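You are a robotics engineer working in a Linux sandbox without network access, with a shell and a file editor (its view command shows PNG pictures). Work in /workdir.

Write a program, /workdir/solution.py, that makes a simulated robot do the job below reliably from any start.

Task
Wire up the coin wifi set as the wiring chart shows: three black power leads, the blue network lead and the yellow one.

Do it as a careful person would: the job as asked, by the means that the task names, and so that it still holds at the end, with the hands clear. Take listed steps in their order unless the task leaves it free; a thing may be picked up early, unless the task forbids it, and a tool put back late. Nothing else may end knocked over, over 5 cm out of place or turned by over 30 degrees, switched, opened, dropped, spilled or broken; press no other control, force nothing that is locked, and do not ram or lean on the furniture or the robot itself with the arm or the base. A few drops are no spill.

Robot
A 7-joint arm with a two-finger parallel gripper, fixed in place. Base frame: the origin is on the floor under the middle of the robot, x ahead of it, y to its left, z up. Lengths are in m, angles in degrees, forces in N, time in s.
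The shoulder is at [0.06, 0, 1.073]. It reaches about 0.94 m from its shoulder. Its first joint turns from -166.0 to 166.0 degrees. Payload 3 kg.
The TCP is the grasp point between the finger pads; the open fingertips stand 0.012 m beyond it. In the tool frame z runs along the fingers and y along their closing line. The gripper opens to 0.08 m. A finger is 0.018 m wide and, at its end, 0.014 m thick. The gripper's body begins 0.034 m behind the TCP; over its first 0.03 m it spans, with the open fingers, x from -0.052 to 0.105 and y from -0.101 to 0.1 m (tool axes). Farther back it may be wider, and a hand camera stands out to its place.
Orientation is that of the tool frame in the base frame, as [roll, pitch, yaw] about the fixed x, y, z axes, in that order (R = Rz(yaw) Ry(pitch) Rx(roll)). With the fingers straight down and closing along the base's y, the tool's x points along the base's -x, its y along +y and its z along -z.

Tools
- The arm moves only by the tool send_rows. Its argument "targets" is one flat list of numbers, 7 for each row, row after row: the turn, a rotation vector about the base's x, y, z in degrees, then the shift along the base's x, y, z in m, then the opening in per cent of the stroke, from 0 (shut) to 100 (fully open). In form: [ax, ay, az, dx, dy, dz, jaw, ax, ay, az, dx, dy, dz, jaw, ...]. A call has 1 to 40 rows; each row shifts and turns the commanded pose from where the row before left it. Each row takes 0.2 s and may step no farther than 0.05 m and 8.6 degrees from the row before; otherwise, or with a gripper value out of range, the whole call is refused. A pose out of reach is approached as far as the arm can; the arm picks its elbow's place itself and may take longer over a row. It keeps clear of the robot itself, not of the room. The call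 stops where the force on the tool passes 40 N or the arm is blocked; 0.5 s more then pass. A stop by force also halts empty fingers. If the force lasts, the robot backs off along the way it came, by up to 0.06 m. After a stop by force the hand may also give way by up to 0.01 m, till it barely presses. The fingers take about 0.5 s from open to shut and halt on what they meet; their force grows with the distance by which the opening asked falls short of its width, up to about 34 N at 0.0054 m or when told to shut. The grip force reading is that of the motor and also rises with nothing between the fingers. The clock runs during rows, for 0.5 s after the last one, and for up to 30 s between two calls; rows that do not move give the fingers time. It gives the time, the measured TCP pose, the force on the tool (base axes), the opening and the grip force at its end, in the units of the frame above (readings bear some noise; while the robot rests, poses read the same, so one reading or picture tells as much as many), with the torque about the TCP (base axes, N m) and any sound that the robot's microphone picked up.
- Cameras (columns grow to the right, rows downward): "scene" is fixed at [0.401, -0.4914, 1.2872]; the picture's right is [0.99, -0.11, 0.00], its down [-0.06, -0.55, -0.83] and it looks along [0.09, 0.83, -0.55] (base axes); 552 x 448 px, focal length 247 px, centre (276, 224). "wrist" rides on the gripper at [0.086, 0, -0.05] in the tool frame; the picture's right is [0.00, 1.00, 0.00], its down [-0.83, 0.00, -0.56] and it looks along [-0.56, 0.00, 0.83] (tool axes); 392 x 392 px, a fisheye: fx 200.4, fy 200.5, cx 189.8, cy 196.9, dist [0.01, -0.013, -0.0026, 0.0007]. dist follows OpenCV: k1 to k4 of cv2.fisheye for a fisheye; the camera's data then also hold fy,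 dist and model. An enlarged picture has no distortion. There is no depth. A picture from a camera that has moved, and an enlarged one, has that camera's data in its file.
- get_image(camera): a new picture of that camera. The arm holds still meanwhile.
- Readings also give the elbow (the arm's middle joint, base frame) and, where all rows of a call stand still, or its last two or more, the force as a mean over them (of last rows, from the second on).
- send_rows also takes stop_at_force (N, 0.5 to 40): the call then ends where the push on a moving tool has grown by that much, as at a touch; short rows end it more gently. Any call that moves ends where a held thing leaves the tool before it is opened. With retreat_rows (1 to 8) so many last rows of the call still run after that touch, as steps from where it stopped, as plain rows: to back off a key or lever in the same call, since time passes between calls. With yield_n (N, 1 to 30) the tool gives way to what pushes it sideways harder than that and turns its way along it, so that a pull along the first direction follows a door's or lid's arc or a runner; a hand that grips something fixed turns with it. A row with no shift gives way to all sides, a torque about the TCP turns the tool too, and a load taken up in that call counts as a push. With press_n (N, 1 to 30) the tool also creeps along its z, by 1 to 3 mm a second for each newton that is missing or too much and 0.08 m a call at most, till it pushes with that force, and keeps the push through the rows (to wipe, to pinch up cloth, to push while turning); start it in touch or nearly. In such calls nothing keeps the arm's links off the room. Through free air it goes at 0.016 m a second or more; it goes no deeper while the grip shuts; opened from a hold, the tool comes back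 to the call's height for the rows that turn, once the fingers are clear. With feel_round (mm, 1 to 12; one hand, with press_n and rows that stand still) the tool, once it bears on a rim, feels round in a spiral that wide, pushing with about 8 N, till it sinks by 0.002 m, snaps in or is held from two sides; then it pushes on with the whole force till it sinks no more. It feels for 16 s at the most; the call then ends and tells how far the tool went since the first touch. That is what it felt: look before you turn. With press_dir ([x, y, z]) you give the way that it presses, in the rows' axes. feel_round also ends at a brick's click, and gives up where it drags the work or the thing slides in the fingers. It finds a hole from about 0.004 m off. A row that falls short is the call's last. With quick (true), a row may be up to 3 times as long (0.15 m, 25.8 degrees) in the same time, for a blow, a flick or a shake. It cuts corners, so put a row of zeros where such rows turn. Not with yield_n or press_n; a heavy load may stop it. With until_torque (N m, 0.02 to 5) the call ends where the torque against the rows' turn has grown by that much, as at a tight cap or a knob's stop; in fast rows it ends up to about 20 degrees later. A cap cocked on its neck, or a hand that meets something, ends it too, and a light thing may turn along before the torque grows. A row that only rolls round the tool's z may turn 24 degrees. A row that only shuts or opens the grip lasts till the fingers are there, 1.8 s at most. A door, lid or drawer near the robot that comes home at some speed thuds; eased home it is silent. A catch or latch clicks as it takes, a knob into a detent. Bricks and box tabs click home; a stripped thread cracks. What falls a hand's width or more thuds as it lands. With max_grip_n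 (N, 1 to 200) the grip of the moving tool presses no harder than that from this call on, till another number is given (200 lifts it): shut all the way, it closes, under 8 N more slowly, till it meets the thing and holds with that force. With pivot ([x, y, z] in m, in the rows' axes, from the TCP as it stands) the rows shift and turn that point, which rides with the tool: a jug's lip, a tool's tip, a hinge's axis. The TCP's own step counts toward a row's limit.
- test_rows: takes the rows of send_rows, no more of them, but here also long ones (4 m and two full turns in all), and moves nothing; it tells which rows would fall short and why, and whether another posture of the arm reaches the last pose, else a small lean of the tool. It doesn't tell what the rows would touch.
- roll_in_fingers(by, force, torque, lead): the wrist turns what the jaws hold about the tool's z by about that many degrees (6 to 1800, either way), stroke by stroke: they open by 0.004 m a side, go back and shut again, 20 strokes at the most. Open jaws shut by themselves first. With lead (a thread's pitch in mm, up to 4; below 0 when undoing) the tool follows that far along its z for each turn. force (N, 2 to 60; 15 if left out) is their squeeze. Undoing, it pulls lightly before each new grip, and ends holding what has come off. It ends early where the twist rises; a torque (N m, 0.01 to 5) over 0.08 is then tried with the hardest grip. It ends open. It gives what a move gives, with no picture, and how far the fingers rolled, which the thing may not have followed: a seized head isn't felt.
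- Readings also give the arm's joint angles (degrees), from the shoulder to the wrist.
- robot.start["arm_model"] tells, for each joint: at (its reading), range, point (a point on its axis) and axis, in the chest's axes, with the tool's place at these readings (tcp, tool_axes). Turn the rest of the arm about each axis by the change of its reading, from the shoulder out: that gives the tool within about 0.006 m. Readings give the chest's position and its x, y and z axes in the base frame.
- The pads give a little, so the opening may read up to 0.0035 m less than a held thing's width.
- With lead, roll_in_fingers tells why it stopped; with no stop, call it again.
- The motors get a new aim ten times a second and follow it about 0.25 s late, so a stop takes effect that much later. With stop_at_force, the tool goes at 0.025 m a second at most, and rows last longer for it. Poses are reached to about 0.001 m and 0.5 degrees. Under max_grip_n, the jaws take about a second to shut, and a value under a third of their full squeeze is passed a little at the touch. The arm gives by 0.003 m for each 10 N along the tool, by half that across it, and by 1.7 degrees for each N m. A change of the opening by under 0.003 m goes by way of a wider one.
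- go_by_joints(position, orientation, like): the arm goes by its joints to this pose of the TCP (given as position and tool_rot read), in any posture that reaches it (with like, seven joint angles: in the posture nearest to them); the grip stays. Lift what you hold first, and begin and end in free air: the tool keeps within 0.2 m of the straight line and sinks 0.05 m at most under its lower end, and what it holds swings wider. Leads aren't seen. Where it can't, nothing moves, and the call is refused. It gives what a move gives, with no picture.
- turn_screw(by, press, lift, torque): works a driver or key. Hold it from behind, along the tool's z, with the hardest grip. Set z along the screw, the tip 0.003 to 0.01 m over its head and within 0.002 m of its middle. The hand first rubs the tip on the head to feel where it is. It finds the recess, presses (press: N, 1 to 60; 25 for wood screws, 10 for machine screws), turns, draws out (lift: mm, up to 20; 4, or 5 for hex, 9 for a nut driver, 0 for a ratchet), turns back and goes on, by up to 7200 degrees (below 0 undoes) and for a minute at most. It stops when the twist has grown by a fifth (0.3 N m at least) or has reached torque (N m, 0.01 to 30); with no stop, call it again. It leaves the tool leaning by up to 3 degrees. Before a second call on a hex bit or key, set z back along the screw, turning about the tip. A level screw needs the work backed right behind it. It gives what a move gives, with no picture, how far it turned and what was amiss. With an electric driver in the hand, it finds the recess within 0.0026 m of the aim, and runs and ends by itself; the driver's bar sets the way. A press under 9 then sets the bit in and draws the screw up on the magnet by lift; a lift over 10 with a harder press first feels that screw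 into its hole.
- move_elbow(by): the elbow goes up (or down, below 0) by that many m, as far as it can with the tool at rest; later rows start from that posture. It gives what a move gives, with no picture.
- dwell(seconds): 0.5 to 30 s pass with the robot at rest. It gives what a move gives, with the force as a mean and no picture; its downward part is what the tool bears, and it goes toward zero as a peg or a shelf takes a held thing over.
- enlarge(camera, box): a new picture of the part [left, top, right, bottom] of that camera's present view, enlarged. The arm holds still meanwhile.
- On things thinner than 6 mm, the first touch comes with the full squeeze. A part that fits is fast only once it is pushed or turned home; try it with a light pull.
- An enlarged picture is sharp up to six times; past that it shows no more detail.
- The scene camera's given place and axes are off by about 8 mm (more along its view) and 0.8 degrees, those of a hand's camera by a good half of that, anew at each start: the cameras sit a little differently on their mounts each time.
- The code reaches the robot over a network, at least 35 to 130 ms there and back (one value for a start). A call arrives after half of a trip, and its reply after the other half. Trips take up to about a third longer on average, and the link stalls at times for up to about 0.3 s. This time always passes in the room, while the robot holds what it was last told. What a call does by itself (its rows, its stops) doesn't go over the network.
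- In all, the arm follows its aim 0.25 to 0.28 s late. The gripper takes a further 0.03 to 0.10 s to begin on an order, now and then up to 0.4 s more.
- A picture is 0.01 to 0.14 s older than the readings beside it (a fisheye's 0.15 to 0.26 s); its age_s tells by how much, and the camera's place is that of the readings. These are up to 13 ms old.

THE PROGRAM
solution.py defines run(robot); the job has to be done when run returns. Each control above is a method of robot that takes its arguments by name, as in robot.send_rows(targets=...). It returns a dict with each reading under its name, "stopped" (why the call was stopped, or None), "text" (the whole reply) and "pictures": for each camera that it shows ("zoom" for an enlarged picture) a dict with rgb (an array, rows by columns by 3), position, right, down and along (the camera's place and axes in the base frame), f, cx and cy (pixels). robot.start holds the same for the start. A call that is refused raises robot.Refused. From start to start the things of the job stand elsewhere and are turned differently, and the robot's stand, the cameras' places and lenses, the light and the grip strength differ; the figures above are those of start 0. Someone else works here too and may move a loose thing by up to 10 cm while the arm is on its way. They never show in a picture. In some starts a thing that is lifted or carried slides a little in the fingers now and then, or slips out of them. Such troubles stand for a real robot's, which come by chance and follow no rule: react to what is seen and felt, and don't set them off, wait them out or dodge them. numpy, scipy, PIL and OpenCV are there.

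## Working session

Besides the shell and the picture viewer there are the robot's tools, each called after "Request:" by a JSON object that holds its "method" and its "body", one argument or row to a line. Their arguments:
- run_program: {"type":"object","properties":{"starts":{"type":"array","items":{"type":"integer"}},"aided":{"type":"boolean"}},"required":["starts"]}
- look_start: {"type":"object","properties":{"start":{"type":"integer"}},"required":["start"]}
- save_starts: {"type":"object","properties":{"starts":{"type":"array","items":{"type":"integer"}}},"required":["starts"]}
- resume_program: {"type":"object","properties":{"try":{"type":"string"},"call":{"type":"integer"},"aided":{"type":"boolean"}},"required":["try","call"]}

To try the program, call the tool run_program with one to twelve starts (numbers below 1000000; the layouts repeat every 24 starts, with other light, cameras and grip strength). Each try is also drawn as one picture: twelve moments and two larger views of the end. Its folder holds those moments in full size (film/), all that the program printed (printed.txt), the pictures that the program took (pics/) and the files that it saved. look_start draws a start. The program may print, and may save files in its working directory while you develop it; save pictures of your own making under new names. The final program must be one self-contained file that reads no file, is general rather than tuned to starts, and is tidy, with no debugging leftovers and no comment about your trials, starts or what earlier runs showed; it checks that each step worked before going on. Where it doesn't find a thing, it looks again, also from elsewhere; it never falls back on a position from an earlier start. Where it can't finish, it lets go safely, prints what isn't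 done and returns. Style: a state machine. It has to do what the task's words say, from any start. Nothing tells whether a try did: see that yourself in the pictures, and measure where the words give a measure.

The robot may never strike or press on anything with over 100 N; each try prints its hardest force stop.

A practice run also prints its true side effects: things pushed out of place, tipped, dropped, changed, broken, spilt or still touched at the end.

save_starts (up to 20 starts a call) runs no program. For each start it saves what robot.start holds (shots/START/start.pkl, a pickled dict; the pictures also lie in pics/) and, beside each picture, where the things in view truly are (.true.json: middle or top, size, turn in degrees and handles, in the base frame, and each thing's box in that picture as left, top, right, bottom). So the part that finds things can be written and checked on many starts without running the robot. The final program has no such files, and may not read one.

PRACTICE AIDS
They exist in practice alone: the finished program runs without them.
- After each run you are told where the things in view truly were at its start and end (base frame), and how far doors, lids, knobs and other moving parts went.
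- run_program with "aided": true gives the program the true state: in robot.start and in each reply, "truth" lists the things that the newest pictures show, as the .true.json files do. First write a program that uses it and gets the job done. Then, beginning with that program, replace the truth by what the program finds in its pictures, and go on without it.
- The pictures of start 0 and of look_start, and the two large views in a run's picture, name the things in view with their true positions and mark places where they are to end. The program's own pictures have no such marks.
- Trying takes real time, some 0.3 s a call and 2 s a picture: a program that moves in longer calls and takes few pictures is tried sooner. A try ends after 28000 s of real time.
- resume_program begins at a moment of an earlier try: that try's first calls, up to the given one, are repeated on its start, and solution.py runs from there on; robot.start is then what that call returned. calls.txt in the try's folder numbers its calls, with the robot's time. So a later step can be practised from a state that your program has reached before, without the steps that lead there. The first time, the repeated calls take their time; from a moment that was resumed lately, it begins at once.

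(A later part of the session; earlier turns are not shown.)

```bash
cd /workdir; cat src/d_sockets.py src/e_sheet.py
```

```text
# ---------------------------------------------------------------- sockets

# The set, left to right: each socket's kind and its place along the row.
SOCKETS = {
    "modem 9 V": ("power", 0.450), "modem LAN": ("net", 0.390),
    "hub 5 V": ("power", 0.275), "hub 24 V": ("power", 0.225), "hub 9 V": ("power", 0.175),
    "timer 5 V": ("power", 0.060), "timer NET IN": ("net", 0.0), "timer NET OUT": ("net", -0.060),
    "aerial LAN": ("net", -0.177), "aerial 24 V": ("power", -0.233),
}
SOCKET_Z = 0.025
HOLE = {"power": (0.0033, 0.0033), "net": (0.0066, 0.0046)}      # half width and half height


def hole_outline(kind):
    """Points on a hole's edge with their outward normals, side by side in four equal groups."""
    a, b = HOLE[kind]
    if kind == "power":
        t = np.radians(np.arange(32) * 11.25 - 39.375)
        normals = np.c_[np.cos(t), np.sin(t)]
        return normals * a, normals
    normals = np.repeat([[1.0, 0], [0, 1], [-1, 0], [0, -1]], 8, axis=0)
    along = np.tile(np.linspace(-0.75, 0.75, 8), 4)[:, None] * normals[:, ::-1]
    return (normals + along) * [a, b], normals


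def face_picture(view, row, centre, half, res):
    """Log brightness of the face plane round centre (row frame): columns run along y, rows along z."""
    ny, nz = int(half[0] / res), int(half[1] / res)
    y, z = np.meshgrid(np.arange(-ny, ny + 1) * res, np.arange(-nz, nz + 1) * res)
    light = view.rgb[..., :2].astype(np.float32) @ np.float32([0.7, 0.3])
    return view.sample(row.world(centre + np.stack([0 * y, y, z], -1)), light), np.array([ny, nz])


def hole_response(face, kind, res):
    """How well a dark hole with a lighter rim fits at each pixel, judged by its weakest side."""
    g = cv2.GaussianBlur(np.log(face + 12), (0, 0), 0.0003 / res)
    gy, gz = (cv2.Sobel(g, cv2.CV_32F, *d, scale=0.000125 / res) for d in ((1, 0), (0, 1)))
    points, normals = hole_outline(kind)
    sides, r = [], int(0.008 / res)
    for side in np.arange(32).reshape(4, 8):
        slope = normals[side].mean(0)
        kernel = np.zeros((2 * r + 1, 2 * r + 1), np.float32)
        np.add.at(kernel, tuple(np.round(points[side] / res + r).astype(int).T[::-1]), 1 / 8)
        edge = cv2.filter2D(float(slope[0]) * gy + float(slope[1]) * gz, -1, kernel)
        sides.append(cv2.dilate(edge, np.ones((3, 3))))
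    return 0.75 * np.min(sides, axis=0) + 0.25 * np.mean(sides, axis=0)


def centre_hole(view, row, centre, kind):
    """The hole's middle on the face plane from its edge, to a fraction of a pixel; None if no edge fits."""
    res = 0.0001
    face, mid = face_picture(view, row, centre, (0.010, 0.008), res)
    face = cv2.GaussianBlur(face, (0, 0), 1.5)
    points, normals = hole_outline(kind)
    t = np.arange(-14, 15) * res
    at = (points[:, None] + normals[:, None] * t[:, None]) / res + mid
    slope = np.gradient(ndimage.map_coordinates(face, [at[..., 1], at[..., 0]], order=1), axis=1)
    weight = np.maximum(slope - 0.6 * slope.max(1, keepdims=True), 0) + 1e-9
    edge = (weight * t).sum(1) / weight.sum(1)
    A = np.c_[normals, normals ** 2]
    fit = least_squares(lambda q: (A @ q - edge) / 0.00015, np.zeros(4), loss="cauchy", x_scale=0.001)
    if np.mean(abs(fit.fun) < 2) < 0.75:
        return None
    return centre + np.r_[0, fit.x[:2]]


def find_sockets(view, row, expected, reach):
    """Pixels of the sockets of one device, each within reach of its expected place (row frame)."""
    res, maps = 0.0004, {}
    for name, centre in expected.items():
        face, mid = face_picture(view, row, centre, (reach + 0.012, reach + 0.010), res)
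        maps[name] = hole_response(face, SOCKETS[name][0], res)
    total = sum(np.sqrt(cv2.dilate(m, np.ones((11, 11))).clip(0, 0.6)) for m in maps.values())
    y, z = np.meshgrid(np.arange(total.shape[1]) - mid[0], np.arange(total.shape[0]) - mid[1])
    total[np.maximum(abs(y), abs(z)) > reach / res] = 0
    best = np.unravel_index(cv2.GaussianBlur(total, (0, 0), 2).argmax(), total.shape)
    found = {}
    for name, m in maps.items():
        m = np.where(np.hypot(y - y[best], z - z[best]) < 0.005 / res, cv2.GaussianBlur(m, (0, 0), 1), 0)
        k = np.unravel_index(m.argmax(), m.shape)
        centre = expected[name] + np.array([0, y[k], z[k]]) * res
        for _ in range(2):
            if centre is not None:
                centre = centre_hole(view, row, centre, SOCKETS[name][0])
        if m[k] > 0.06 and centre is not None:
            found[name] = view.pixel(row.world(centre))
    return found


def socket_place(name):
    return np.array([0.0, SOCKETS[name][1], SOCKET_Z])


def adjust(sightings, row):
    """Row frame and camera mount that best explain the sockets' pixels; also the misses in mm."""
    def misses(q):
        frame, out = Frame(row.o + q[6:9], row.yaw + np.degrees(q[9])), []
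        for view, name, uv in sightings:
            p = frame.world(socket_place(name))
            out.append((view.remount(q).pixel(p) - uv) / view.f * np.linalg.norm(p - view.p) * 1000)
        return frame, np.ravel(out)

    def residuals(q):
        frame, miss = misses(q)
        return np.r_[miss / 0.2, q[:3] / 0.005, q[3:6] / 0.01, (frame.o[2] - TABLE_Z) / 0.005]

    q = least_squares(residuals, np.zeros(10), loss="soft_l1", x_scale=0.001).x
    frame, miss = misses(q)
    return frame, q[:6], np.linalg.norm(miss.reshape(-1, 2), axis=1)


# ---------------------------------------------------------------- the table seen from above

TABLE_EDGE = -0.30      # the table's front edge in the row frame
CABLE_Z, PLUG_Z = 0.002, 0.006


def over_wood(rgb, table, res):
    """A picture of the table divided by the bare wood's own colour and shading."""
    a = rgb.astype(np.float32) + 3
    small = cv2.resize(np.dstack([a, table.astype(np.float32)]), None, fx=0.25, fy=0.25, interpolation=cv2.INTER_AREA)
    light, tint, wood = np.log(small[..., 1]), np.log(small[..., 1:3] / small[..., :1]), small[..., 3] > 0.99
    if wood.any():
        wood &= light > np.percentile(light[wood], 70) - 0.5
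        wood &= abs(tint - np.median(tint[wood], axis=0)).max(2) < 0.10
    small *= (cv2.erode(wood.astype(np.float32), np.ones((3, 3))) + 1e-4 * wood)[..., None]
    small = cv2.GaussianBlur(small, (0, 0), 0.002 / res) + 0.02 * cv2.GaussianBlur(small, (0, 0), 0.008 / res)
    small += 1e-4 * small.mean((0, 1)) + 1e-12
    return a / cv2.resize(small[..., :3] / small[..., 3:], a.shape[1::-1])


class Sheet:
    """Enlarged pictures from one place, laid on the table in the row frame and sorted by colour."""

    def __init__(self, views, row, lo, hi, res):
        self.lo, self.res, self.eye = np.array(lo, float), res, row.local(views[0].p)
        self.shape = tuple(int(n) for n in np.ceil((np.array(hi) - lo) / res))
        x = self.lo[0] + np.arange(self.shape[0])[:, None] * res
        table = ((x > TABLE_EDGE + 0.003) & (x < -0.001)).astype(np.float32)
        total, weight = np.zeros(self.shape + (3,), np.float32), np.zeros(self.shape, np.float32)
        for view in views:
            lens = np.array([[view.f, 0, view.cx - 0.5], [0, view.fy, view.cy - 0.5], [0, 0, 1]])
            H = lens @ view.R.T @ np.c_[row.R[:, 1] * res, row.R[:, 0] * res, row.world([*lo, CABLE_Z]) - view.p]
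            fade = np.outer(*(ramp(np.minimum(np.arange(n), np.arange(n)[::-1]), 1, 25) for n in view.rgb.shape[:2]))
            rgb, inside = (cv2.warpPerspective(image, H, self.shape[::-1], flags=cv2.INTER_LINEAR | cv2.WARP_INVERSE_MAP)
                           for image in (view.rgb, fade.astype(np.float32)))
            inside *= table
            left, top, width, height = cv2.boundingRect((inside > 0).view(np.uint8))
            if min(width, height) > 24:
                part = np.s_[top:top + height, left:left + width]
                total[part] += inside[part][..., None] * over_wood(rgb[part], inside[part] > 0, res)
                weight[part] += inside[part]
        self.seen = (weight > 0).astype(np.float32)
        r, g, b = cv2.split((total + 1e-9) / (weight[..., None] + 1e-9))
        cool, warm = ramp(b / r, 1.7, 2.3), (r + g) / 2 - b
        blue, yellow = ramp(b - r, 0.1, 0.5) * cool, ramp(warm, 0.15, 0.55)
        dark, grey = ramp(g, 0.8, 0.45), ramp(b / r, 1.02, 1.22)
        plain = 1 - np.maximum(cool, ramp(warm, 0.1, 0.3))
        black = np.maximum(dark * (0.35 + 0.65 * grey), ramp(b / r, 1.15, 1.3) * ramp(r, 0.9, 0.6)) * plain
        self.ink = {"black": black, "blue": blue, "yellow": yellow}
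        self.signed = {name: (ink - 0.5) * self.seen for name, ink in self.ink.items()}
        self.metal = np.maximum(grey * ramp(b, 0.45, 0.7), ramp(np.minimum(r, b), 1.1, 1.3)) * (1 - yellow)
        self.by_blue = cv2.dilate(blue, self.disc(0.02))        # here shadows on the wood are tinted and look like things
        sheen = self.by_blue * ramp(cv2.erode(g, self.disc(0.0015)), 0.35, 0.45)
        self.thing = np.maximum(np.maximum(black, self.metal) * (1 - sheen), np.maximum(blue, yellow))

    def disc(self, size):
        return cv2.getStructuringElement(cv2.MORPH_ELLIPSE, (int(size / self.res) | 1,) * 2)

    def place(self, index):
        return self.lo + np.asarray(index) * self.res

    def flat(self, points):
        """Where points in the room show on the sheet (x, y)."""
        points = np.asarray(points, float)
        return self.eye[:2] + (points - self.eye)[..., :2] * (self.eye[2] - CABLE_Z) / (self.eye[2] - points[..., 2:])

    def lift(self, xy, z):
        """The point at height z that shows at xy."""
        return np.r_[self.eye[:2] + (xy - self.eye[:2]) * (self.eye[2] - z) / (self.eye[2] - CABLE_Z), z]

    def at(self, layer, xy):
        """Values of a layer at a 2-D grid of places."""
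        k = ((xy - self.lo) / self.res).astype(np.float32)
        return cv2.remap(layer, k[..., 1], k[..., 0], cv2.INTER_LINEAR)


# ---------------------------------------------------------------- plugs

def barrel(x0, r0, x1, r1):
    t = np.arange(12) * np.pi / 6
    return np.vstack([np.c_[np.full(12, x), r * np.cos(t), r * np.sin(t)] for x, r in ((x0, r0), (x1, r1))])


def block(x0, x1, y, z):
    return box_edges(x0, x1, -y, y, -z, z, n=2)


# Each kind's tip, body and boot about the plug's middle, with x towards the tip.
SHAPES = {
    "power": (barrel(0.0135, 0.0027, 0.022, 0.0025), barrel(-0.0135, 0.006, 0.0135, 0.006),
              barrel(-0.023, 0.003, -0.0135, 0.0044)),
    "net": (block(0.013, 0.025, 0.0058, 0.004), block(-0.013, 0.013, 0.0073, 0.0056),
            barrel(-0.023, 0.003, -0.013, 0.0044)),
}
KIND = {"black": "power", "blue": "net", "yellow": "net"}
HALF_WIDTH = {"power": 0.006, "net": 0.0075}


class Plug:
    """A plug's middle and the way that its tip points, in the row frame."""

    def __init__(self, colour, p, yaw, score=0.0):
        self.colour, self.kind, self.p, self.yaw, self.score = colour, KIND[colour], np.array(p, float), wrap(yaw), score

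    def parts(self):
        return [self.p + shape @ turn(UP, self.yaw).T for shape in SHAPES[self.kind]]

    def axis(self, back=0.013, ahead=0.013):
        return self.p + np.linspace(-back, ahead, 9)[:, None] * heading(self.yaw)

    def rear(self):
        return self.p - 0.023 * heading(self.yaw)

    def offset(self, other):
        """How far the ends of two plugs lie from each other."""
        return np.linalg.norm(self.axis() - other.axis(), axis=1).max()


def stencil(sheet, plug):
    """Masks of a plug's tip, its coloured part and the rim round it as the sheet shows them, along its own axes."""
    half = np.round(np.array([0.036, 0.019]) / sheet.res).astype(int)
    masks = []
    for part in plug.parts():
        k = (sheet.flat(part) - sheet.flat(plug.p)) @ turn(UP, plug.yaw)[:2, :2] / sheet.res + half
        fine = np.zeros(3 * (2 * half + 1), np.uint8)
        cv2.fillConvexPoly(fine, cv2.convexHull(np.round(3 * k[:, ::-1] + 1).astype(np.int32)), 1)
        masks.append(cv2.resize(fine.astype(np.float32), None, fx=1 / 3, fy=1 / 3, interpolation=cv2.INTER_AREA))
    tip, body, boot = masks
    solid = np.maximum(body, boot)
    away = cv2.distanceTransform((np.maximum(solid, tip) < 0.5).astype(np.uint8), cv2.DIST_L2, 3) * sheet.res
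    u, v = (np.indices(tip.shape) - half[:, None, None]) * sheet.res
    rim = (away < 0.0035) * (1 - np.maximum(solid, tip)) * (u > u[boot > 0.5].min() + 0.001)
    return tip * (1 - solid), solid, rim.astype(np.float32), u, v


def fit_plug(sheet, plug, reach=0.008, swing=18):
    """The plug moved to where its outline fits the sheet best, with a score from 0 to about 1."""
    for shift, angles in ((reach, np.arange(-swing, swing + 1, 6)), (0.003, np.arange(-4, 5, 1.0))):
        tip, solid, rim, u, v = stencil(sheet, plug)
        middle, n = sheet.flat(plug.p), int(shift / sheet.res)
        grid = (np.dstack(np.indices(np.add(tip.shape, 2 * n))) - np.array(tip.shape) // 2 - n) * sheet.res
        fits = []
        for angle in angles:
            xy = middle + grid @ turn(UP, plug.yaw + angle)[:2, :2].T
            fit = cv2.matchTemplate(sheet.at(sheet.signed[plug.colour], xy), solid - 0.9 * rim, cv2.TM_CCORR) / solid.sum()
            if plug.kind == "power":
                fit += 0.2 * cv2.matchTemplate(sheet.at(sheet.metal, xy), tip / tip.sum(), cv2.TM_CCORR)
            fits.append(fit)
        fits = np.array(fits)
        weight = np.maximum(fits - fits.max() + 0.01, 0)
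        a, i, j = ndimage.center_of_mass(weight)
        yaw = plug.yaw + np.interp(a, np.arange(len(angles)), angles)
        middle = middle + turn(UP, yaw)[:2, :2] @ (np.array([i, j]) - n) * sheet.res
        plug = Plug(plug.colour, sheet.lift(middle, plug.p[2]), yaw)
    xy = middle + np.dstack([u, v]) @ turn(UP, plug.yaw)[:2, :2].T
    colour, metal, seen = (sheet.at(layer, xy) for layer in (sheet.ink[plug.colour], sheet.metal, sheet.seen))

    def share(layer, mask):
        return float((layer * mask).sum() / ((mask * (0.2 + 0.8 * seen)).sum() + 1e-6))

    flanks = [share(colour, solid * (side * v > 0.003) * (end * u > 0)) for side in (-1, 1) for end in (-1, 1)]
    plug.score = (0.6 * share(colour, solid) + 0.4 * np.sort(flanks)[:2].mean() - 0.4 * share(colour, rim)
                  - 0.3 * share(colour, rim * (u > 0.014)) + 0.5 * min(share(metal, tip), 0.4)
                  - 0.6 * (1 - share(colour, solid * (u < -0.017))) - 0.1)
    return plug


def find_plugs(sheet, colour, count, taken=()):
    """Up to count loose plugs of a colour, the clearest first; taken are plugs already known."""
    step = 0.002 / sheet.res
    ink = cv2.resize(sheet.ink[colour], None, fx=1 / step, fy=1 / step, interpolation=cv2.INTER_AREA)
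    grid, width = (np.dstack(np.indices((17, 17))) - 8) * 0.002, HALF_WIDTH[KIND[colour]]
    best, way = np.zeros_like(ink), np.zeros_like(ink)
    for yaw in range(0, 180, 15):
        u, v = abs(grid @ turn(UP, yaw)[:2, :2]).transpose(2, 0, 1)
        core = ramp(u, 0.014, 0.012) * ramp(v, width + 0.0005, width - 0.0015)
        rim = ramp(u, 0.014, 0.012) * ramp(abs(v - width - 0.003), 0.003, 0.001)
        fit = cv2.filter2D(ink, -1, (core / core.sum() - 0.5 * rim / rim.sum()).astype(np.float32))
        way[fit > best], best = yaw, np.maximum(best, fit)
    peaks = np.argwhere((best == cv2.dilate(best, np.ones((5, 5)))) & (best > 0.4))
    fits = []
    for i, j in sorted(peaks, key=lambda k: -best[tuple(k)])[:2 * count + len(taken) + 4]:
        p = sheet.lift(sheet.place((np.array([i, j]) + 0.5) * step), PLUG_Z)
        fits += [fit_plug(sheet, Plug(colour, p, way[i, j] + flip)) for flip in (0, 180)]
    found = []
    for plug in sorted(fits, key=lambda f: -f.score):
        others = [sheet.flat(other.axis(0.02, 0.016)) for other in (*taken, *found)]
        if plug.score > 0.35 and all(cKDTree(o).query(sheet.flat(plug.axis(0.008, 0.008)))[0].min() > 0.007 for o in others):
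            found.append(plug)
    return found[:count]
```

```bash
cd /workdir; cat src/f_cables.py src/g_plan.py
```

```text
# ---------------------------------------------------------------- following cables

CABLE_LENGTH = {"black": 0.555, "blue": 0.535, "yellow": 0.358}      # from boot to boot
PLUG_LENGTH = 0.048
STRIDE = 0.003


def cable_costs(sheet, colour, plugs):
    """What it costs to follow a cable across each spot: nothing on it, a little where it may be hidden."""
    own = cv2.GaussianBlur(sheet.ink[colour], (0, 0), 0.001 / sheet.res)
    cover = np.max([ink for name, ink in sheet.ink.items() if name != colour], axis=0)
    bodies = np.zeros(sheet.shape, np.float32)
    for plug in plugs:
        for part in plug.parts()[:2]:
            k = (sheet.flat(part) - sheet.lo) / sheet.res
            cv2.fillConvexPoly(bodies, cv2.convexHull(np.round(k[:, ::-1]).astype(np.int32)), 1)
    cover = cv2.dilate(np.maximum(cover, bodies), np.ones((3, 3)))
    return np.minimum(3 * ramp(own * (1 - bodies), 0.8, 0.0) ** 2, 3 - 2.4 * cover)


def follow(sheet, costs, colour, plug, others):
    """Follow the cable from a plug along all its likely ways.

    Gives the best (cost, path) to each of the other plugs, the (cost, path) of ways that leave the picture,
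    and the path as far as the cable shows clearly.
    """
    turns = np.radians([-28, -16, -8, -3, 0, 3, 8, 16, 28])
    bend = 1.5 * abs(turns) + 7 * turns ** 2
    mouths = np.array([sheet.flat(other.rear()) for other in others]).reshape(-1, 2)
    inward = np.radians([other.yaw for other in others])
    xy = sheet.flat(plug.rear()) + np.array([[0, 0], [1, 0], [-1, 0], [0, 1], [0, -1]]) * 0.0015
    way, cost = np.full(5, np.radians(plug.yaw + 180)), np.zeros(5)
    trail, joins, exits, clearest = [], {}, {}, (np.inf,)

    def path(step, k):
        points = []
        for places, parents in trail[step::-1]:
            points.append(places[k])
            k = parents[k]
        return np.array(points[::-1])

    for step in range(int(1.2 * CABLE_LENGTH[colour] / STRIDE)):
        parent = np.repeat(np.arange(len(way)), len(turns))
        way, cost = (way[:, None] + turns).ravel(), (cost[:, None] + bend).ravel()
        xy = xy[parent] + STRIDE * np.c_[np.cos(way), np.sin(way)]
        k = tuple(np.clip(np.round((xy - sheet.lo) / sheet.res).astype(int), 0, np.array(sheet.shape) - 1).T)
        cost = cost + costs[k]
        order = np.argsort(cost)
        order = order[cost[order] < cost.min() + 14]
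        cells = np.floor(np.c_[xy / 0.0012, way % (2 * np.pi) / 0.14])[order] @ [1e7, 1e3, 1]
        keep = order[np.sort(np.unique(cells, return_index=True)[1])][:900]
        gone = (sheet.seen[k] == 0)[keep] | (xy[keep] < sheet.lo).any(1) | (xy[keep] > sheet.place(sheet.shape)).any(1)
        xy, way, cost = xy[keep], way[keep], cost[keep]
        trail.append((xy, parent[keep]))
        if step * STRIDE < CABLE_LENGTH[colour]:
            clearest = min(clearest, (cost[0] - 0.4 * step, step, 0))
        for i in np.flatnonzero(gone)[:20]:
            spot = tuple(np.round(xy[i] / 0.01))
            if cost[i] < exits.get(spot, (np.inf,))[0]:
                exits[spot] = cost[i], step, i
        miss = np.linalg.norm(xy[:, None] - mouths, axis=2)
        total = cost[:, None] + (miss / 0.003) ** 2 + 14 * (1 - np.cos(way[:, None] - inward))
        total += min((((step + 1) * STRIDE - CABLE_LENGTH[colour]) / 0.014) ** 2, 12)
        for j, i in enumerate(total.argmin(0)):
            if miss[i, j] < 0.006 and total[i, j] < joins.get(j, (np.inf,))[0]:
                joins[j] = total[i, j], step, i
        cost = np.where(gone, np.inf, cost)
        if cost.min() > 90:
            break
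    return ({j: (c, path(step, i)) for j, (c, step, i) in joins.items()},
            [(c, path(step, i)) for c, step, i in sorted(exits.values())[:6]], path(*clearest[1:]))


def course(sheet, plug, mate, plugs):
    """Points along a lead from a plug's tip on. Where that plug wasn't found, the lead is followed from its mate."""
    start = plug or mate
    joins, _, path = follow(sheet, cable_costs(sheet, start.colour, plugs), start.colour, start, [mate] if plug and mate else [])
    if joins and joins[0][0] < 45:
        path = joins[0][1]
    elif plug and len(path) > 7:
        ways = unit(path[3:] - path[:-3])
        path = path[:3 + np.r_[(ways[3:] * ways[:-3]).sum(1) < 0.78, True].argmax()]
    if plug:
        way, unseen = heading(plug.yaw)[:2], 0.0
    else:
        path = path[::-1]
        way, unseen = unit(path[0] - path[:6][-1]), CABLE_LENGTH[mate.colour] - len(path) * STRIDE
    return np.vstack([path[0] + np.arange(PLUG_LENGTH + unseen, 0, -STRIDE)[:, None] * way, path])


def link_costs(sheet, ends, plugs):
    """For each two black plugs, how unlikely it looks that one cable joins them."""
    costs, links = cable_costs(sheet, "black", plugs), np.full((6, 6), 32.0)
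    traced = [follow(sheet, costs, "black", end, ends) for end in ends]
    for i, j in itertools.combinations(range(len(ends)), 2):
        ways = [50.0] + [traced[a][0][b][0] for a, b in ((i, j), (j, i)) if b in traced[a][0]]
        for (cost_a, a), (cost_b, b) in itertools.product(traced[i][1], traced[j][1]):
            apart = np.linalg.norm(a[-1] - b[-1])
            if apart > 0.003 and (len(a) + len(b)) * STRIDE + apart < CABLE_LENGTH["black"] + 0.02:
                ways.append(cost_a + cost_b + 14 + 20 * apart)
        links[i, j] = links[j, i] = min(ways)
    return links


class Pairing:
    """Which of the six black plugs share a lead, judged from the cables and from how the plugs have moved."""

    ORDERS = np.array(list(itertools.permutations(range(6))))
    WAYS = np.array([m for m in ORDERS if (m[m] == range(6)).all() and (m != range(6)).all()])

    def __init__(self):
        self.ends, self.handled, self.cost = None, [], np.zeros(len(self.WAYS))

    def moved(self, plug, now):
        """The hand has taken this plug and left it as now (None: nobody knows where)."""
        for i, end in enumerate(self.ends or ()):
            if plug and end is plug:
                self.ends[i] = now
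                self.handled.append(i)

    def update(self, sheet, plugs):
        """Match the plugs with those of the last look; where that leaves a doubt, follow the cables."""
        found = [plug for plug in plugs if plug.colour == "black"]
        ends = (found + [None] * 6)[:6]

        def apart(old, new):
            return np.array([[a.offset(b) if a and b else np.nan for b in new] for a in old])

        if self.ends is None:
            beside = np.nan_to_num(np.clip((apart(ends, ends) - 0.05) / 0.015, 0, 5), nan=3)
            cost = beside[range(6), self.WAYS].sum(1) / 2
        else:
            lost, fixed = np.moveaxis([[(bool(a) != bool(b), a in plugs and a is not b) for b in ends] for a in self.ends], 2, 0)
            surprise = np.log1p((np.nan_to_num(apart(self.ends, ends)) + 0.15 * lost) / 0.003) + 10 * fixed
            cost = np.full(len(self.WAYS), np.inf)
            same = (self.WAYS[:, self.ORDERS][:, None] == self.ORDERS[:, self.WAYS].swapaxes(0, 1)).all(3)
            for k, way in enumerate(self.WAYS):
                move = surprise * np.where(np.isin(way, self.handled), 2.4, 3.8)[:, None]     # a handled plug drags its mate
                total = self.cost[k] + move[range(6), self.ORDERS].sum(1)
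                cost = np.minimum(cost, np.where(same[:, k], total, np.inf).min(1))
        if np.sort(cost)[1] < cost.min() + 12:
            seen = link_costs(sheet, found, plugs)[range(6), self.WAYS].sum(1) / 2
            cost = cost + 0.5 * np.maximum(seen - seen.min() - 3, 0)
        self.ends, self.handled, self.cost = ends, [], np.minimum(cost - cost.min(), 25)

    def pairs(self):
        return [(self.ends[i], self.ends[j]) for i, j in enumerate(self.WAYS[self.cost.argmin()]) if i < j]


# ---------------------------------------------------------------- room for the hand

# What stands on the table, as x0, x1, y0, y1 and height in the row frame.
FIXTURES = np.array([
    [0.0, 0.10, 0.355, 0.485, 0.0555], [0.065, 0.10, 0.355, 0.485, 0.18],        # modem and its rods
    [0.0, 0.09, 0.145, 0.305, 0.0555],                                           # hub
    [0.0, 0.17, -0.095, 0.095, 0.0555], [0.06, 0.17, -0.095, 0.095, 0.28],       # timer and its tower
    [0.0, 0.10, -0.265, -0.145, 0.0555], [0.04, 0.09, -0.235, -0.175, 0.28],     # aerial and its mast
    [0.11, 0.50, -0.50, 0.80, 0.30],                                             # chart
])


def box_skin(x0, x1, y0, y1, z0, z1, step=0.012):
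    ticks = [np.linspace(a, b, 2 + int((b - a) / step)) for a, b in ((x0, x1), (y0, y1), (z0, z1))]
    points = np.stack(np.meshgrid(*ticks), -1).reshape(-1, 3)
    return points[((points == points.min(0)) | (points == points.max(0))).any(1)]


HAND = np.vstack([box_skin(-0.022, 0.022, -0.101, 0.101, -0.05, -0.034),
                  box_skin(-0.033, 0.033, -0.101, 0.101, -0.10, -0.05, 0.02),
                  box_skin(-0.052, -0.03, -0.04, 0.04, -0.11, -0.052, 0.02),
                  box_skin(0.03, 0.108, -0.03, 0.03, -0.11, -0.041, 0.02),
                  box_skin(-0.05, 0.05, -0.05, 0.05, -0.30, -0.10, 0.03)])
TIP_Z = 0.0122      # the fingertips in the tool frame


def fingertips(inner, outer):
    """Points on the ends of both fingers, from inner to outer away from the hand's middle."""
    x, y = np.meshgrid(np.linspace(-0.009, 0.009, 10), np.linspace(inner, outer, 2 + int((outer - inner) / 0.0015)))
    return np.vstack([np.c_[x.ravel(), side * y.ravel(), np.full(x.size, TIP_Z)] for side in (-1, 1)])


class Room:
    """How low the hand may go over the devices and the plugs in them."""

    def __init__(self, plugged):
        plugs = [[-0.040, 0, plug.p[1] - 0.007, plug.p[1] + 0.007, SOCKET_Z + 0.007] for plug in plugged]
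        self.plugged = list(plugged)
        self.boxes = np.vstack([FIXTURES, *plugs]) + [-0.003, 0.003, -0.003, 0.003, 0.001]

    def lowest(self, xy, angles, opening):
        """The least height of the TCP at xy."""
        y = opening / 2 + np.array([[0, 0.007, 0.014], [0, 0.012, 0.024]])
        fingers = [[x, side * b, z] for x in (-0.0095, 0, 0.0095) for side in (-1, 1)
                   for z, row in zip((TIP_Z, -0.012), y) for b in row]
        points = np.vstack([HAND, fingers]) @ hand_axes(*angles).T + [xy[0], xy[1], 0]
        floor = -points[:len(HAND), 2].min() + 0.015
        x, y, z = points[points[:, 0] > -0.045].T[..., None]
        x0, x1, y0, y1, top = self.boxes.T
        return np.max((top - z) * ((x > x0) & (x < x1) & (y > y0) & (y < y1)), initial=floor)

    def free(self, stops, opening):
        """Whether the straight ways between the stops keep clear."""
        for (p, a), (q, b) in zip(stops, stops[1:]):
            n = int(max(np.linalg.norm((q - p)[:2]) / 0.008, abs(b - a).max() / 4))
            for t in np.linspace(0, 1, n + 2)[1:-1] if n else ():
                at = p + t * (q - p)
                if at[2] < self.lowest(at, a + t * (b - a), opening) + 0.006:
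                    return False
        return True

    def route(self, start, goal, opening, height, arch):
        """Stops from start to goal: straight if that is clear, else by way of the open table."""
        (p, a), (q, b) = ((np.array(place, float), np.array(angles, float)) for place, angles in (start, goal))
        for x, z in itertools.product((1.0, -0.09, -0.14), (height, 0.11, 0.2)):
            over_p, over_q = (np.r_[s[:2], max(s[2], z)] for s in (p, q))
            out_p, out_q = (np.r_[min(s[0], x), s[1:]] for s in (over_p, over_q))
            rise = min(0.35 * np.linalg.norm(out_q - out_p), arch) * UP
            bow = [(out_p + t * (out_q - out_p) + rise, a + t * (b - a)) for t in (0.25, 0.75) if arch]
            stops = [(p, a), (over_p, a), (out_p, a), *bow, (out_q, b), (over_q, b), (q, b)]
            if self.free(stops, opening):
                break
        return [s for before, s in zip(stops, stops[1:]) if not all(map(np.allclose, before, s))] or [(q, b)]


# ---------------------------------------------------------------- choosing a grasp

DEEPEST = {"power": 0.0118, "net": 0.0140}      # how far past the TCP a plug's middle may lie and still hold
WEDGE_COST = {"power": 8.0, "net": 1.5}         # for a cable between a finger and the plug
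REMEDY_COST = 4.2                               # a grasp more doubtful than this is worse than clearing the way first
PINCH_COST = {"power": REMEDY_COST, "net": 9.5}     # a network plug that dangles may land on its side
GRIP_BACK = 0.002                               # the TCP goes this far behind the plug's middle


def relief(sheet, target, plugs):
    """Heights of what lies on the table round the target."""
    def paint(layer, xy, value):
        k = np.round((xy - sheet.lo) / sheet.res).astype(np.int32)
        cv2.fillConvexPoly(layer, cv2.convexHull(k[:, ::-1].copy()), value)

    known, tall, disc = np.zeros(sheet.shape, np.uint8), np.zeros(sheet.shape, np.float32), sheet.disc
    for plug in plugs:
        for part in plug.parts():
            paint(known, sheet.flat(part), 1)
            if plug is not target and plug.p[2] < 0.015:
                paint(tall, part[:, :2], float(part[:, 2].max()))
    rest = (sheet.thing > 0.6) & (cv2.dilate(known, disc(0.003)) == 0)
    cables = cv2.morphologyEx(rest.view(np.uint8), cv2.MORPH_OPEN, disc(0.002))
    blots = ndimage.label(cables & (cv2.dilate(sheet.ink["blue"], disc(0.001)) < 0.4))[0]
    cables &= np.isin(blots, np.r_[0, blots[sheet.by_blue < 0.5]])
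    heaps = cv2.morphologyEx(cables, cv2.MORPH_OPEN, disc(0.011))
    return cv2.dilate(np.maximum(tall, 0.0042 * cables + 0.007 * heaps).astype(np.float32), disc(0.002))


def highest(sheet, heights, xy, points):
    """The least height of the TCP at xy that keeps these points of the fingers off the things below."""
    return float((sheet.at(heights, (xy[:2] + points[:, :2])[None])[0].clip(0.0012) + 0.0002 - points[:, 2]).max())


def occupied(sheet, heights, xy, points):
    return sheet.at(heights, (xy[:2] + points[:, :2])[None]).max() > 0.003


def lies_across(sheet, heights, plug, start, end):
    """Whether a cable comes up from both sides to this stretch of the plug's axis."""
    u, v = np.meshgrid(np.arange(start, end, 0.001), HALF_WIDTH[plug.kind] + np.array([0.002, 0.0035]))
    sides = (plug.p[:2] + np.dstack([u, side * v]) @ turn(UP, plug.yaw)[:2, :2].T for side in (-1, 1))
    return all(sheet.at(heights, side).max() > 0.003 for side in sides)


class Grasp:
    """A pose at which the fingers shut; the cost tells how doubtful that is, and top how high up they would still hold."""

    def __init__(self, cost, p, angles, opening, backwards=False, top=0.0):
        self.cost, self.p, self.angles, self.opening = cost, p, np.array(angles, float), opening
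        self.backwards, self.top = backwards, max(top, p[2] + 0.0018)


def plan_grasp(sheet, heights, room, arm, plug, pitch):
    """The safest grasp of a plug with the hand leaning back so far, or None."""
    half, best = HALF_WIDTH[plug.kind], None
    rolls = (0, 4, -4, 8, -8, 12, -12) + ((17, -17) if plug.kind == "net" else ())
    covered = lies_across(sheet, heights, plug, -0.012, 0.024)
    for flip, roll, play, shift in itertools.product((0,) if pitch else (0, 180), rolls, (0.004, 0.0025), (0, 0.003, -0.004)):
        cost = 8 * covered + flip / 45 + abs(roll) / 6 + 0.7 * (play < 0.003) + 60 * abs(shift)
        cost += arm.strain(plug.p, plug.yaw + flip)
        if best and cost >= best.cost:
            continue
        angles, opening = (plug.yaw + flip, pitch, roll), 2 * (half + play)
        R = hand_axes(*angles)
        p = plug.p + (shift - GRIP_BACK) * heading(plug.yaw) - 0.010 * R[:, 2]
        tips, top = fingertips(opening / 2, opening / 2 + 0.0135) @ R.T, plug.p[2] - DEEPEST[plug.kind] * R[2, 2]
        z = highest(sheet, heights, p, tips)
        if z <= top:
            z = max(z, room.lowest(p, angles, opening))
        if z <= top and arm.reaches(np.r_[p[:2], z], angles):
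            cost += 400 * (z - 0.0135) + 1.0 * occupied(sheet, heights, p, tips)
            cost += WEDGE_COST[plug.kind] * occupied(sheet, heights, p, fingertips(half + 0.002, opening / 2) @ R.T)
            if not best or cost < best.cost:
                best = Grasp(cost, np.r_[p[:2], z], angles, opening, flip > 0, top - 0.0005)
    return best


def pinch_at(sheet, heights, room, arm, colour, xy, yaw):
    """A grasp of the cable at xy, where it runs along yaw towards its plug; None if the fingers have no room."""
    along = xy + np.linspace(-0.009, 0.009, 7)[:, None] * heading(yaw)[:2]
    if sheet.at(sheet.ink[colour], along[None]).min() < 0.5 or xy[0] < TABLE_EDGE + 0.012:
        return None
    if any(np.linalg.norm(xy - plug.rear()[:2] + [0.02, 0]) < 0.03 for plug in room.plugged):
        return None
    if occupied(sheet, heights, xy, fingertips(0.006, 0.022) @ hand_axes(yaw).T):
        return None
    flips = [flip for flip in (0, 180) if room.lowest(xy, (yaw + flip, 0, 0), 0.014) < TIP_Z]
    if not flips or not arm.reaches(np.r_[xy, TIP_Z], (yaw, 0, 0)):
        return None
    flip = min(flips, key=lambda flip: abs(wrap(yaw + flip - arm.wrist_middle(xy))))
    return Grasp(PINCH_COST[KIND[colour]], np.r_[xy, TIP_Z + 0.0006], (yaw + flip, 0, 0), 0.014, backwards=flip > 0)


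def plan_brush(sheet, heights, room, arm, plug):
    """Where the fingers come down astride a plug to wipe cables off it, the way that they go and how much they open."""
    way = 0.07 * heading(plug.yaw) * lies_across(sheet, heights, plug, -0.012, 0.024)
    p = np.r_[(plug.p - 0.4 * way)[:2], TIP_Z + 0.001]
    for widen, flip in itertools.product((0.045, 0.025), (0, 180)):
        angles = (plug.yaw + flip, 0, 0)
        if all(room.lowest(p + t * way, angles, 0.022 + t * widen) < p[2] and arm.reaches(p + t * way, angles) for t in (0, 0.5, 1)):
            return Grasp(REMEDY_COST, p, angles, 0.022, top=0.03), way, widen
    return None


def fit_cable(sheet, colour, xy, yaw):
    """The nearest place and yaw at which a cable runs through about xy."""
    along = np.linspace(-0.012, 0.012, 13)[:, None, None] * [1, 0] + np.linspace(-0.002, 0.002, 5)[:, None] * [0, 1]
    guesses = [(xy + side * heading(yaw + 90)[:2], yaw + swing)
               for side in np.arange(-0.01, 0.0101, 0.0005) for swing in range(-21, 22, 3)]
    fit = np.array([sheet.at(sheet.ink[colour], p + along @ turn(UP, a)[:2, :2].T).mean() for p, a in guesses])
    best = np.average([np.r_[p, a] for p, a in guesses], axis=0, weights=np.maximum(fit - fit.max() + 0.03, 0))
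    return best[:2], best[2]


# ---------------------------------------------------------------- where leads come to lie

class Leg:
    """Half of a lead, which lies folded in the middle, as it will run from a socket; the pull is how far the fold moves."""

    def __init__(self, ends, socket):
        self.fold, self.stub = fold(ends), stub(socket)
        self.pull = max(np.linalg.norm(self.fold - self.stub) - CABLE_LENGTH[ends[0].colour] / 2 + 0.045, 0)
        self.line = np.vstack([np.linspace(self.stub + [0.06, 0], self.stub, 8),
                               np.linspace(self.stub, self.fold + self.pull * unit(self.stub - self.fold), 30)])

    def covers(self, plug, cable=0.0):
        """From 0 to 1: how surely the leg comes to lie on a plug, or on that much of its cable."""
        return ramp(cKDTree(self.line).query(plug.axis(cable, 0)[:, :2])[0].min(), 0.045, 0.015)

    def swing(self, plug):
        return abs(wrap(bearing(plug.p[:2] - self.fold) - bearing(self.stub - self.fold)))


def stub(socket):
    """Where the cable from a socket comes down to the table."""
    return np.array([-0.08, SOCKETS[socket][1]])


def fold(ends):
    """About where a lead doubles back, going by its loose plugs."""
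    return np.mean([(plug.rear() - (CABLE_LENGTH[plug.colour] / 2 - 0.017) * heading(plug.yaw))[:2] for plug in ends], axis=0)


def plan_landing(sheet, heights, plug, pivot, radius, margin, tethers, others, shunned):
    """The plug as it would lie on a free place nearby, its cable swung about the pivot and kept off the other plugs.

    The margin is kept from the table's edge, and each tether is a point and how far from it the plug may lie.
    The score is the lower, the more awkward the place.
    """
    x, y = np.meshgrid(np.arange(-0.27, -0.105, 0.01), np.arange(-0.31, 0.58, 0.01))
    spots = np.c_[x.ravel(), y.ravel()]

    def distance(p):
        return np.linalg.norm(spots - p[:2], axis=1)

    body = spots + np.linspace(-0.025, 0.025, 5)[:, None, None] * unit(spots - pivot)
    space = cv2.distanceTransform(((heights < 0.001) & (sheet.seen > 0)).view(np.uint8), cv2.DIST_L2, 3) * sheet.res
    cost = 100 * np.maximum(0.035 - sheet.at(space, body).min(0), 0)
    cost += 50 * np.maximum(np.maximum(spots[:, 0] + 0.13, TABLE_EDGE + margin - spots[:, 0]), 0)
    cost += 3 * distance(plug.p) + 100 * np.maximum(0.04 - distance(plug.p), 0) + 12 * abs(distance(pivot) - radius)
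    cost += 3 * (1 - unit(spots - pivot) @ unit(plug.p[:2] - pivot)) * (1 if plug.kind == "net" else 0.4)
    for point, length in tethers:
        cost += 100 * np.maximum(distance(point) - length, 0)
    for other in others:
        cost += 1.5 * ramp(np.linalg.norm(np.linspace(pivot, spots, 20) - other.p[:2], axis=2).min(0), 0.035, 0.015)
    if len(shunned):
        cost += 2 * ramp(cKDTree(shunned).query(spots)[0], 0.06, 0.02)
    spot = spots[cost.argmin()]
    return Plug(plug.colour, np.r_[spot, PLUG_Z], bearing(spot - pivot), -cost.min())
```

```bash
cd /workdir; sed -n 1,300p src/h_job.py
```

```text
# ---------------------------------------------------------------- the job

# The wiring chart: the two sockets of each lead, by its colour.
CHART = {"black": [("hub 24 V", "aerial 24 V"), ("hub 9 V", "modem 9 V"), ("hub 5 V", "timer 5 V")],
         "blue": [("modem LAN", "timer NET IN")], "yellow": [("timer NET OUT", "aerial LAN")]}
TRIES = 20                  # for each lead
HOME = -0.0135              # a plug's middle when it is fully in
CARRY_Z = 0.06
TIPPING_Z = 0.0205          # the TCP's height when it takes a network plug that lies on its side by its upper edge
AHEAD = np.array([1.0, 0.0, 0.0])
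LEANS = [(0, 0), (5, 0), (9, 0), (13, 0), (14, 8), (16, 12), (20, 14)]      # pitch and roll of the hand at ever farther sockets
SEATED_GRIP = np.array([0.004, 0, -0.007])      # from the TCP to the middle of a plug that is gripped in its socket

# Camera place and hand pitch for a look over the whole table.
LOOKOUTS = [((-0.15, 0.12, 0.45), -26), ((-0.21, 0.19, 0.45), -19), ((-0.19, 0.05, 0.45), -21)]

# Camera place, hand angles and devices for the pictures that fix the row and the camera's mount.
SURVEY = [((-0.20, 0.33, 0.17), (0, 15, 0), ("modem", "hub")), ((-0.15, 0.28, 0.19), (40, -15, 0), ("modem",)),
          ((-0.15, 0.28, 0.17), (-45, 0, 10), ("hub",)), ((-0.17, 0.10, 0.12), (0, 20, -15), ("hub", "timer")),
          ((-0.17, -0.06, 0.22), (30, -15, 0), ("timer",)), ((-0.17, -0.10, 0.15), (-25, 10, 15), ("timer", "aerial"))]


def seated(colour, socket):
    return Plug(colour, socket_place(socket) + HOME * AHEAD, 0, 1.0)


def shut_in(plug, socket):
    """Whether a plug in the socket would hang over this one."""
    return plug.p[0] > -0.1 and abs(plug.p[1] - SOCKETS[socket][1]) < 0.035


class Step:
    """One thing to do with a lead: the state that begins it, the plug, its mate and where the plug is to go."""

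    def __init__(self, cost, state, plug, mate, grasp, socket=None):
        self.cost, self.state, self.plug, self.mate, self.grasp, self.socket = cost, state, plug, mate, grasp, socket
        self.fold = fold([plug])            # what the cable swings about
        self.askew = False                  # whether a network plug turned out not to lie flat
        self.stroke = None                  # the way and the widening of the fingers when they brush
        self.line = None                    # the course of a lead that is pinched
        self.landing = None                 # where the mate is to lie if the lead is hoisted
        self.shunned = np.zeros((0, 2))     # places that the plug has to keep away from


class Job:
    """A state machine: each state is a method that returns the next one, or None at the end."""

    def __init__(self, robot):
        self.arm, self.pairing = Arm(robot), Pairing()
        self.plugged, self.loose = {}, []           # plugs by their socket, and those on the table
        self.doubtful, self.felt = [], set()        # sockets to be checked by touch, and those that were
        self.failures, self.pinches = [], []        # plugs that could not be taken, and spots that were pinched
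        self.brushed, self.unplugged = [], []       # plugs that were brushed free, and sockets that were emptied again
        self.tipping = 1                            # the side to which the next plug is tipped over
        self.tries, self.idle_looks = {wire: 0 for wires in CHART.values() for wire in wires}, 0
        self.sheet = self.step = self.held = None

    # ------------------------------------------------ helpers

    def room(self):
        return Room(self.plugged.values())

    def plugs(self):
        return [*self.plugged.values(), *self.loose]

    def pairs(self, colour):
        """The two plugs of each lead of a colour; None stands for one that isn't seen."""
        if colour == "black":
            return self.pairing.pairs()
        return [([plug for plug in self.plugs() if plug.colour == colour] + [None, None])[:2]]

    def mate(self, plug):
        return next((a if b is plug else b for a, b in self.pairs(plug.colour) if plug in (a, b)), None)

    def empty(self, wire):
        return [socket for socket in wire if socket not in self.plugged]

    def pose_at(self, socket, held=SEATED_GRIP):
        """The hand's place and angles with a plug in the socket: upright, or leaning towards the shoulder to reach it."""
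        p = socket_place(socket) + HOME * AHEAD
        side = np.sign(p[1] - self.arm.frame.local(SHOULDER)[1]) * (SOCKETS[socket][0] == "power")
        for pitch, roll in LEANS:
            angles = np.array([0, pitch, side * roll], float)
            if self.arm.reaches(p - SEATED_GRIP, angles):
                break
        return p - turn(AHEAD, angles[2]) @ held, angles

    def pitch_at(self, socket):
        return self.pose_at(socket)[1][1]

    def plan_grasp(self, plug, pitch=0.0):
        grasp = plan_grasp(self.sheet, relief(self.sheet, plug, self.plugs()), self.room(), self.arm, plug, pitch)
        if grasp:
            grasp.cost += REMEDY_COST * sum(old.offset(plug) < 0.01 for old in self.failures)
        return grasp

    def plan_pinch(self, plug, mate):
        """A step that moves a plug by its cable, pinched as near to the plug as the fingers have room; or None."""
        line, heights = course(self.sheet, plug, mate, self.plugs()), relief(self.sheet, plug, self.plugs())
        colour, room, best = (plug or mate).colour, self.room(), None
        for k in range(int((PLUG_LENGTH + 0.018) / STRIDE), min(len(line) - 4, int(0.75 * CABLE_LENGTH[colour] / STRIDE))):
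            cost = 15 * (k * STRIDE - PLUG_LENGTH) + 3 * sum(np.linalg.norm(line[k] - old) < 0.02 for old in self.pinches)
            if not best or PINCH_COST[KIND[colour]] + cost < best.grasp.cost:
                grasp = pinch_at(self.sheet, heights, room, self.arm, colour, line[k], bearing(line[k - 3] - line[k + 3]))
                if grasp:
                    grasp.cost += cost
                    best = Step(0.9, self.pinch, plug or Plug(colour, np.r_[line[8], PLUG_Z], 0), mate, grasp)
                    best.line = line
        return best

    def plan_brush(self, plug, mate):
        """A step that wipes other cables away from a network plug; or None."""
        if plug and plug.kind == "net":
            plan = plan_brush(self.sheet, relief(self.sheet, plug, self.plugs()), self.room(), self.arm, plug)
            if plan:
                step = Step(0.8, self.brush, plug, mate, plan[0])
                step.stroke = plan[1:]
                step.grasp.cost += 2.5 * sum(old.offset(plug) < 0.03 for old in self.brushed)
                return step
        return None

    def plan_landing(self, step, plug, pivot, radius, margin=0.06, reach=0.72):
        """Where a plug is best laid down in this step, out of the way of the leads that come before its own."""
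        shunned = [step.shunned]
        for colour in itertools.takewhile(plug.colour.__ne__, CHART):
            for a, b in filter(self.empty, CHART[colour]):
                shunned += [np.linspace(stub(a), stub(b), 20) - [out, 0] for out in (0.02, 0.06, 0.1)]
        tethers = [(self.arm.frame.local(SHOULDER), reach)]
        if step.mate in self.plugged.values():
            tethers.append((step.mate.p, CABLE_LENGTH[plug.colour] - 0.02))
        others = [p for p in self.loose if p is not step.plug and (p is not step.mate or plug is step.plug)]
        heights = relief(self.sheet, step.plug, self.plugs())
        return plan_landing(self.sheet, heights, plug, pivot, radius, margin, tethers, others, np.vstack(shunned))

    def plan_hoist(self, step):
        """The step, made to lift the whole lead by its plug and lay it out afresh."""
        length, wires = CABLE_LENGTH[step.plug.colour], CHART[step.plug.colour]
        other = next(b if a == step.socket else a for a, b in wires if step.socket in (a, b))
        near = Plug(step.plug.colour, np.r_[stub(other), PLUG_Z], 0)
        pivot, margin = stub(step.socket) - [0.06, 0], 0.12 if near.kind == "power" else 0.08
        step.landing = self.plan_landing(step, near, pivot, 0.82 * length, margin, min(1.15 - length, 0.72))
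        step.cost = 0.1 * (step.grasp.cost - step.landing.score)
        return step

    def plan_unplug(self, plug, mate):
        socket = next(name for name, inside in self.plugged.items() if inside is plug)
        grasp = Grasp(7 + 3 * self.unplugged.count(socket), *self.pose_at(socket), 2 * HALF_WIDTH[plug.kind] + 0.01)
        return Step(0, self.unplug, plug, mate, grasp, socket)

    def travel(self, p, angles, height=0.085, arch=0.0, step=0.035, **options):
        arm = self.arm
        angles = np.r_[arm.wrist_yaw(p, angles[0]), angles[1:]]
        for _ in range(3):
            stops = self.room().route((arm.p, arm.angles), (p, angles), arm.opening, height, arch)
            if arm.send(arm.rows(stops, step), **options) or arm.stopped:
                break
            arm.move(np.r_[min(arm.p[0], -0.1), arm.p[1], max(arm.p[2], 0.13)], stop_at_force=5)
            if arm.p[2] > 0.08:
                arm.relax()
        return not arm.stopped and np.linalg.norm(arm.p - p) < 0.01

    def carry_to(self, p, yaw, **options):
        """Take what is held there in an arch, so that its cable swings over the other leads."""
        angles, arch = (yaw, self.step.grasp.angles[1], 0), 0.2 * CABLE_LENGTH[self.step.plug.colour]
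        return self.travel(p, angles, CARRY_Z, arch, 0.02, **options)

    def point_camera(self, place, angles):
        self.travel(np.array(place) - hand_axes(*angles) @ CAMERA, angles)
        if self.arm.p[2] > 0.3:
            self.arm.relax()
        return self.arm.look()

    def close_up(self, grasp):
        """A sheet of the table round a grasp, seen from just above it."""
        arm, room, angles = self.arm, self.room(), np.array([grasp.angles[0], 0, 0])
        arm.opening = grasp.opening
        for ahead in (0.045, 0.02, 0.0):
            p = np.r_[(grasp.p + ahead * heading(angles[0]))[:2], 0.085]
            if room.lowest(p, angles, arm.opening) < 0.07:
                break
        self.travel(p, angles)
        view = arm.zoom(arm.look(), np.r_[grasp.p[:2], PLUG_Z] + block(-0.05, 0.05, 0.05, 0) @ turn(UP, angles[0]).T)
        return Sheet([view], arm.frame, grasp.p[:2] - 0.07, grasp.p[:2] + 0.07, 0.0004)

    def come_down(self, grasp):
        """Lower the open fingers into a grasp; False if something is in the way."""
        arm, above = self.arm, grasp.p + 0.014 * UP
        arm.opening, angles = grasp.opening, np.r_[arm.wrist_yaw(above, grasp.angles[0]), grasp.angles[1:]]
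        if not (self.travel(above + 0.012 * UP, angles, height=0.07) and arm.settle(above, angles)):
            return False
        if abs(arm.angles - angles).max() > 3:
            return False
        if arm.move(grasp.p, angles, step=0.0012, stop_at_force=3) and np.linalg.norm(grasp.p - arm.p) > 0.0006:
            arm.move(grasp.p, angles, stop_at_force=3)
        reached = arm.p[2] < grasp.top
        if reached and (arm.stopped or arm.force[2] > 2):
            arm.move(arm.p + 0.0007 * UP)
        return reached

    def shut_on_plug(self):
        """Shut lightly, and squeeze only if the plug alone is between the fingers."""
        arm, step = self.arm, self.step
        arm.grip(0, 8)
        widest = 0.0132 if step.plug.kind == "power" else 0.0162 if step.grasp.cost > 1 else 0.019
        if 0.009 < arm.gap < widest:
            arm.grip(0)
        step.askew = step.plug.kind == "net" and not 0.0126 < arm.gap < 0.0158
        return 0.009 < arm.gap < widest

    def shed(self):
        """Tip the held plug's tail down, so that a cable that lies across it slides off."""
        arm, sign = self.arm, -1 if self.step.grasp.backwards else 1
        p = np.r_[min(arm.p[0], -0.1), arm.p[1], 0.12]
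        for pitch in (55, 40, 25):
            angles = (arm.angles[0], sign * pitch, 0)
            if arm.reaches(p, angles) and self.room().lowest(p, angles, arm.gap) < p[2] - 0.01:
                self.travel(p, angles, CARRY_Z, step=0.015)
                return arm.rest(1.0)

    def holding(self):
        return self.arm.gap > 0.007

    def let_go(self, opening):
        """Open so far, rise clear of the devices and open fully, so that nothing rides along."""
        arm = self.arm
        arm.grip(opening)
        arm.move(np.r_[arm.p[:2], max(arm.p[2], 0.075)], step=0.012)
        arm.grip(STROKE)

    # ------------------------------------------------ finding things

    def find_devices(self):
        arm = self.arm
        views = [View(picture) for picture in arm.reply["pictures"].values()]
        arm.move(np.r_[arm.p[:2], 1.1])
        for way in (45, 0, -45, 90, -90, None):
            row, misfit = find_row(views)
            if misfit < 0.7:
                arm.move(row.world([-0.2, 0.1, 0.35]), (row.yaw, 0, 0))
                row, misfit = find_row([arm.look()])
                if misfit < 0.45:
                    arm.work_in(row)
                    return self.survey
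            if way is not None:
                arm.move(0.4 * heading(way) + 1.15 * UP, (way, 15, 0))
                views = [arm.look()]
        print("The coin wifi set was not found.")
        return self.finish

    def survey(self):
        arm, sightings = self.arm, []
        for nearer in (0.0, 0.02, -0.02):
            for place, angles, devices in SURVEY:
                wide = self.point_camera(place + nearer * UP, angles)
                for device in devices:
                    expected = {name: socket_place(name) for name in SOCKETS if name.startswith(device)}
                    view = arm.zoom(wide, np.vstack([p + block(0, 0, 0.025, 0.02) for p in expected.values()]))
                    sightings += [(view, *found) for found in find_sockets(view, arm.frame, expected, 0.025).items()]
            if len(sightings) >= 10:
                row, arm.mount, miss = adjust(sightings, arm.frame)
                arm.work_in(row)
                if len({name.split()[0] for (_, name, _), m in zip(sightings, miss) if m < 0.6}) >= 3 and np.median(miss) < 0.5:
                    return self.scan
        print("The sockets were not found.")
        return self.finish

    def scan(self):
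        """Look over the whole table, from another place each time that a look has led to nothing."""
        arm, (place, pitch) = self.arm, LOOKOUTS[self.idle_looks % len(LOOKOUTS)]
        wide = self.point_camera(place, (0, pitch, 0))
        tiles = [arm.zoom(wide, [x, y, 0] + block(-0.11, 0.11, 0.116, 0))
                 for y in place[1] + 0.216 * np.arange(-2, 3) for x in (-0.225, -0.08)]
        self.sheet = Sheet(tiles, arm.frame, (TABLE_EDGE - 0.01, place[1] - 0.54), (0.005, place[1] + 0.54), 0.0006)
        pops, arm.heard = arm.heard.count("pop"), ""
        if pops:
            self.felt.clear()
        bare = [socket for socket, plug in self.plugged.items()
                if socket not in self.felt and fit_plug(self.sheet, plug, 0.006, 6).score < 0.05]
        self.doubtful = list(self.plugged) if pops > len(bare) else bare
        return self.check_socket if self.doubtful else self.sort_out

    def sort_out(self):
        """Find the loose plugs, and which of the black ones belong together."""
        self.loose = []
        for colour, wires in CHART.items():
            taken = [plug for plug in self.plugged.values() if plug.colour == colour]
            if len(taken) < 2 * len(wires):
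                self.loose += find_plugs(self.sheet, colour, 2 * len(wires) - len(taken), taken)
        if any(map(self.empty, CHART["black"])):
            self.pairing.update(self.sheet, self.plugs())
        return self.choose

    # ------------------------------------------------ deciding

    def choose(self):
        """Go on with the first colour that is open; only if a second look brings no way to do so, turn to a later one."""
        colours = [c for c, wires in CHART.items() if any(self.empty(w) and self.tries[w] < TRIES for w in wires)]
        for colour in colours if self.idle_looks else colours[:1]:
```

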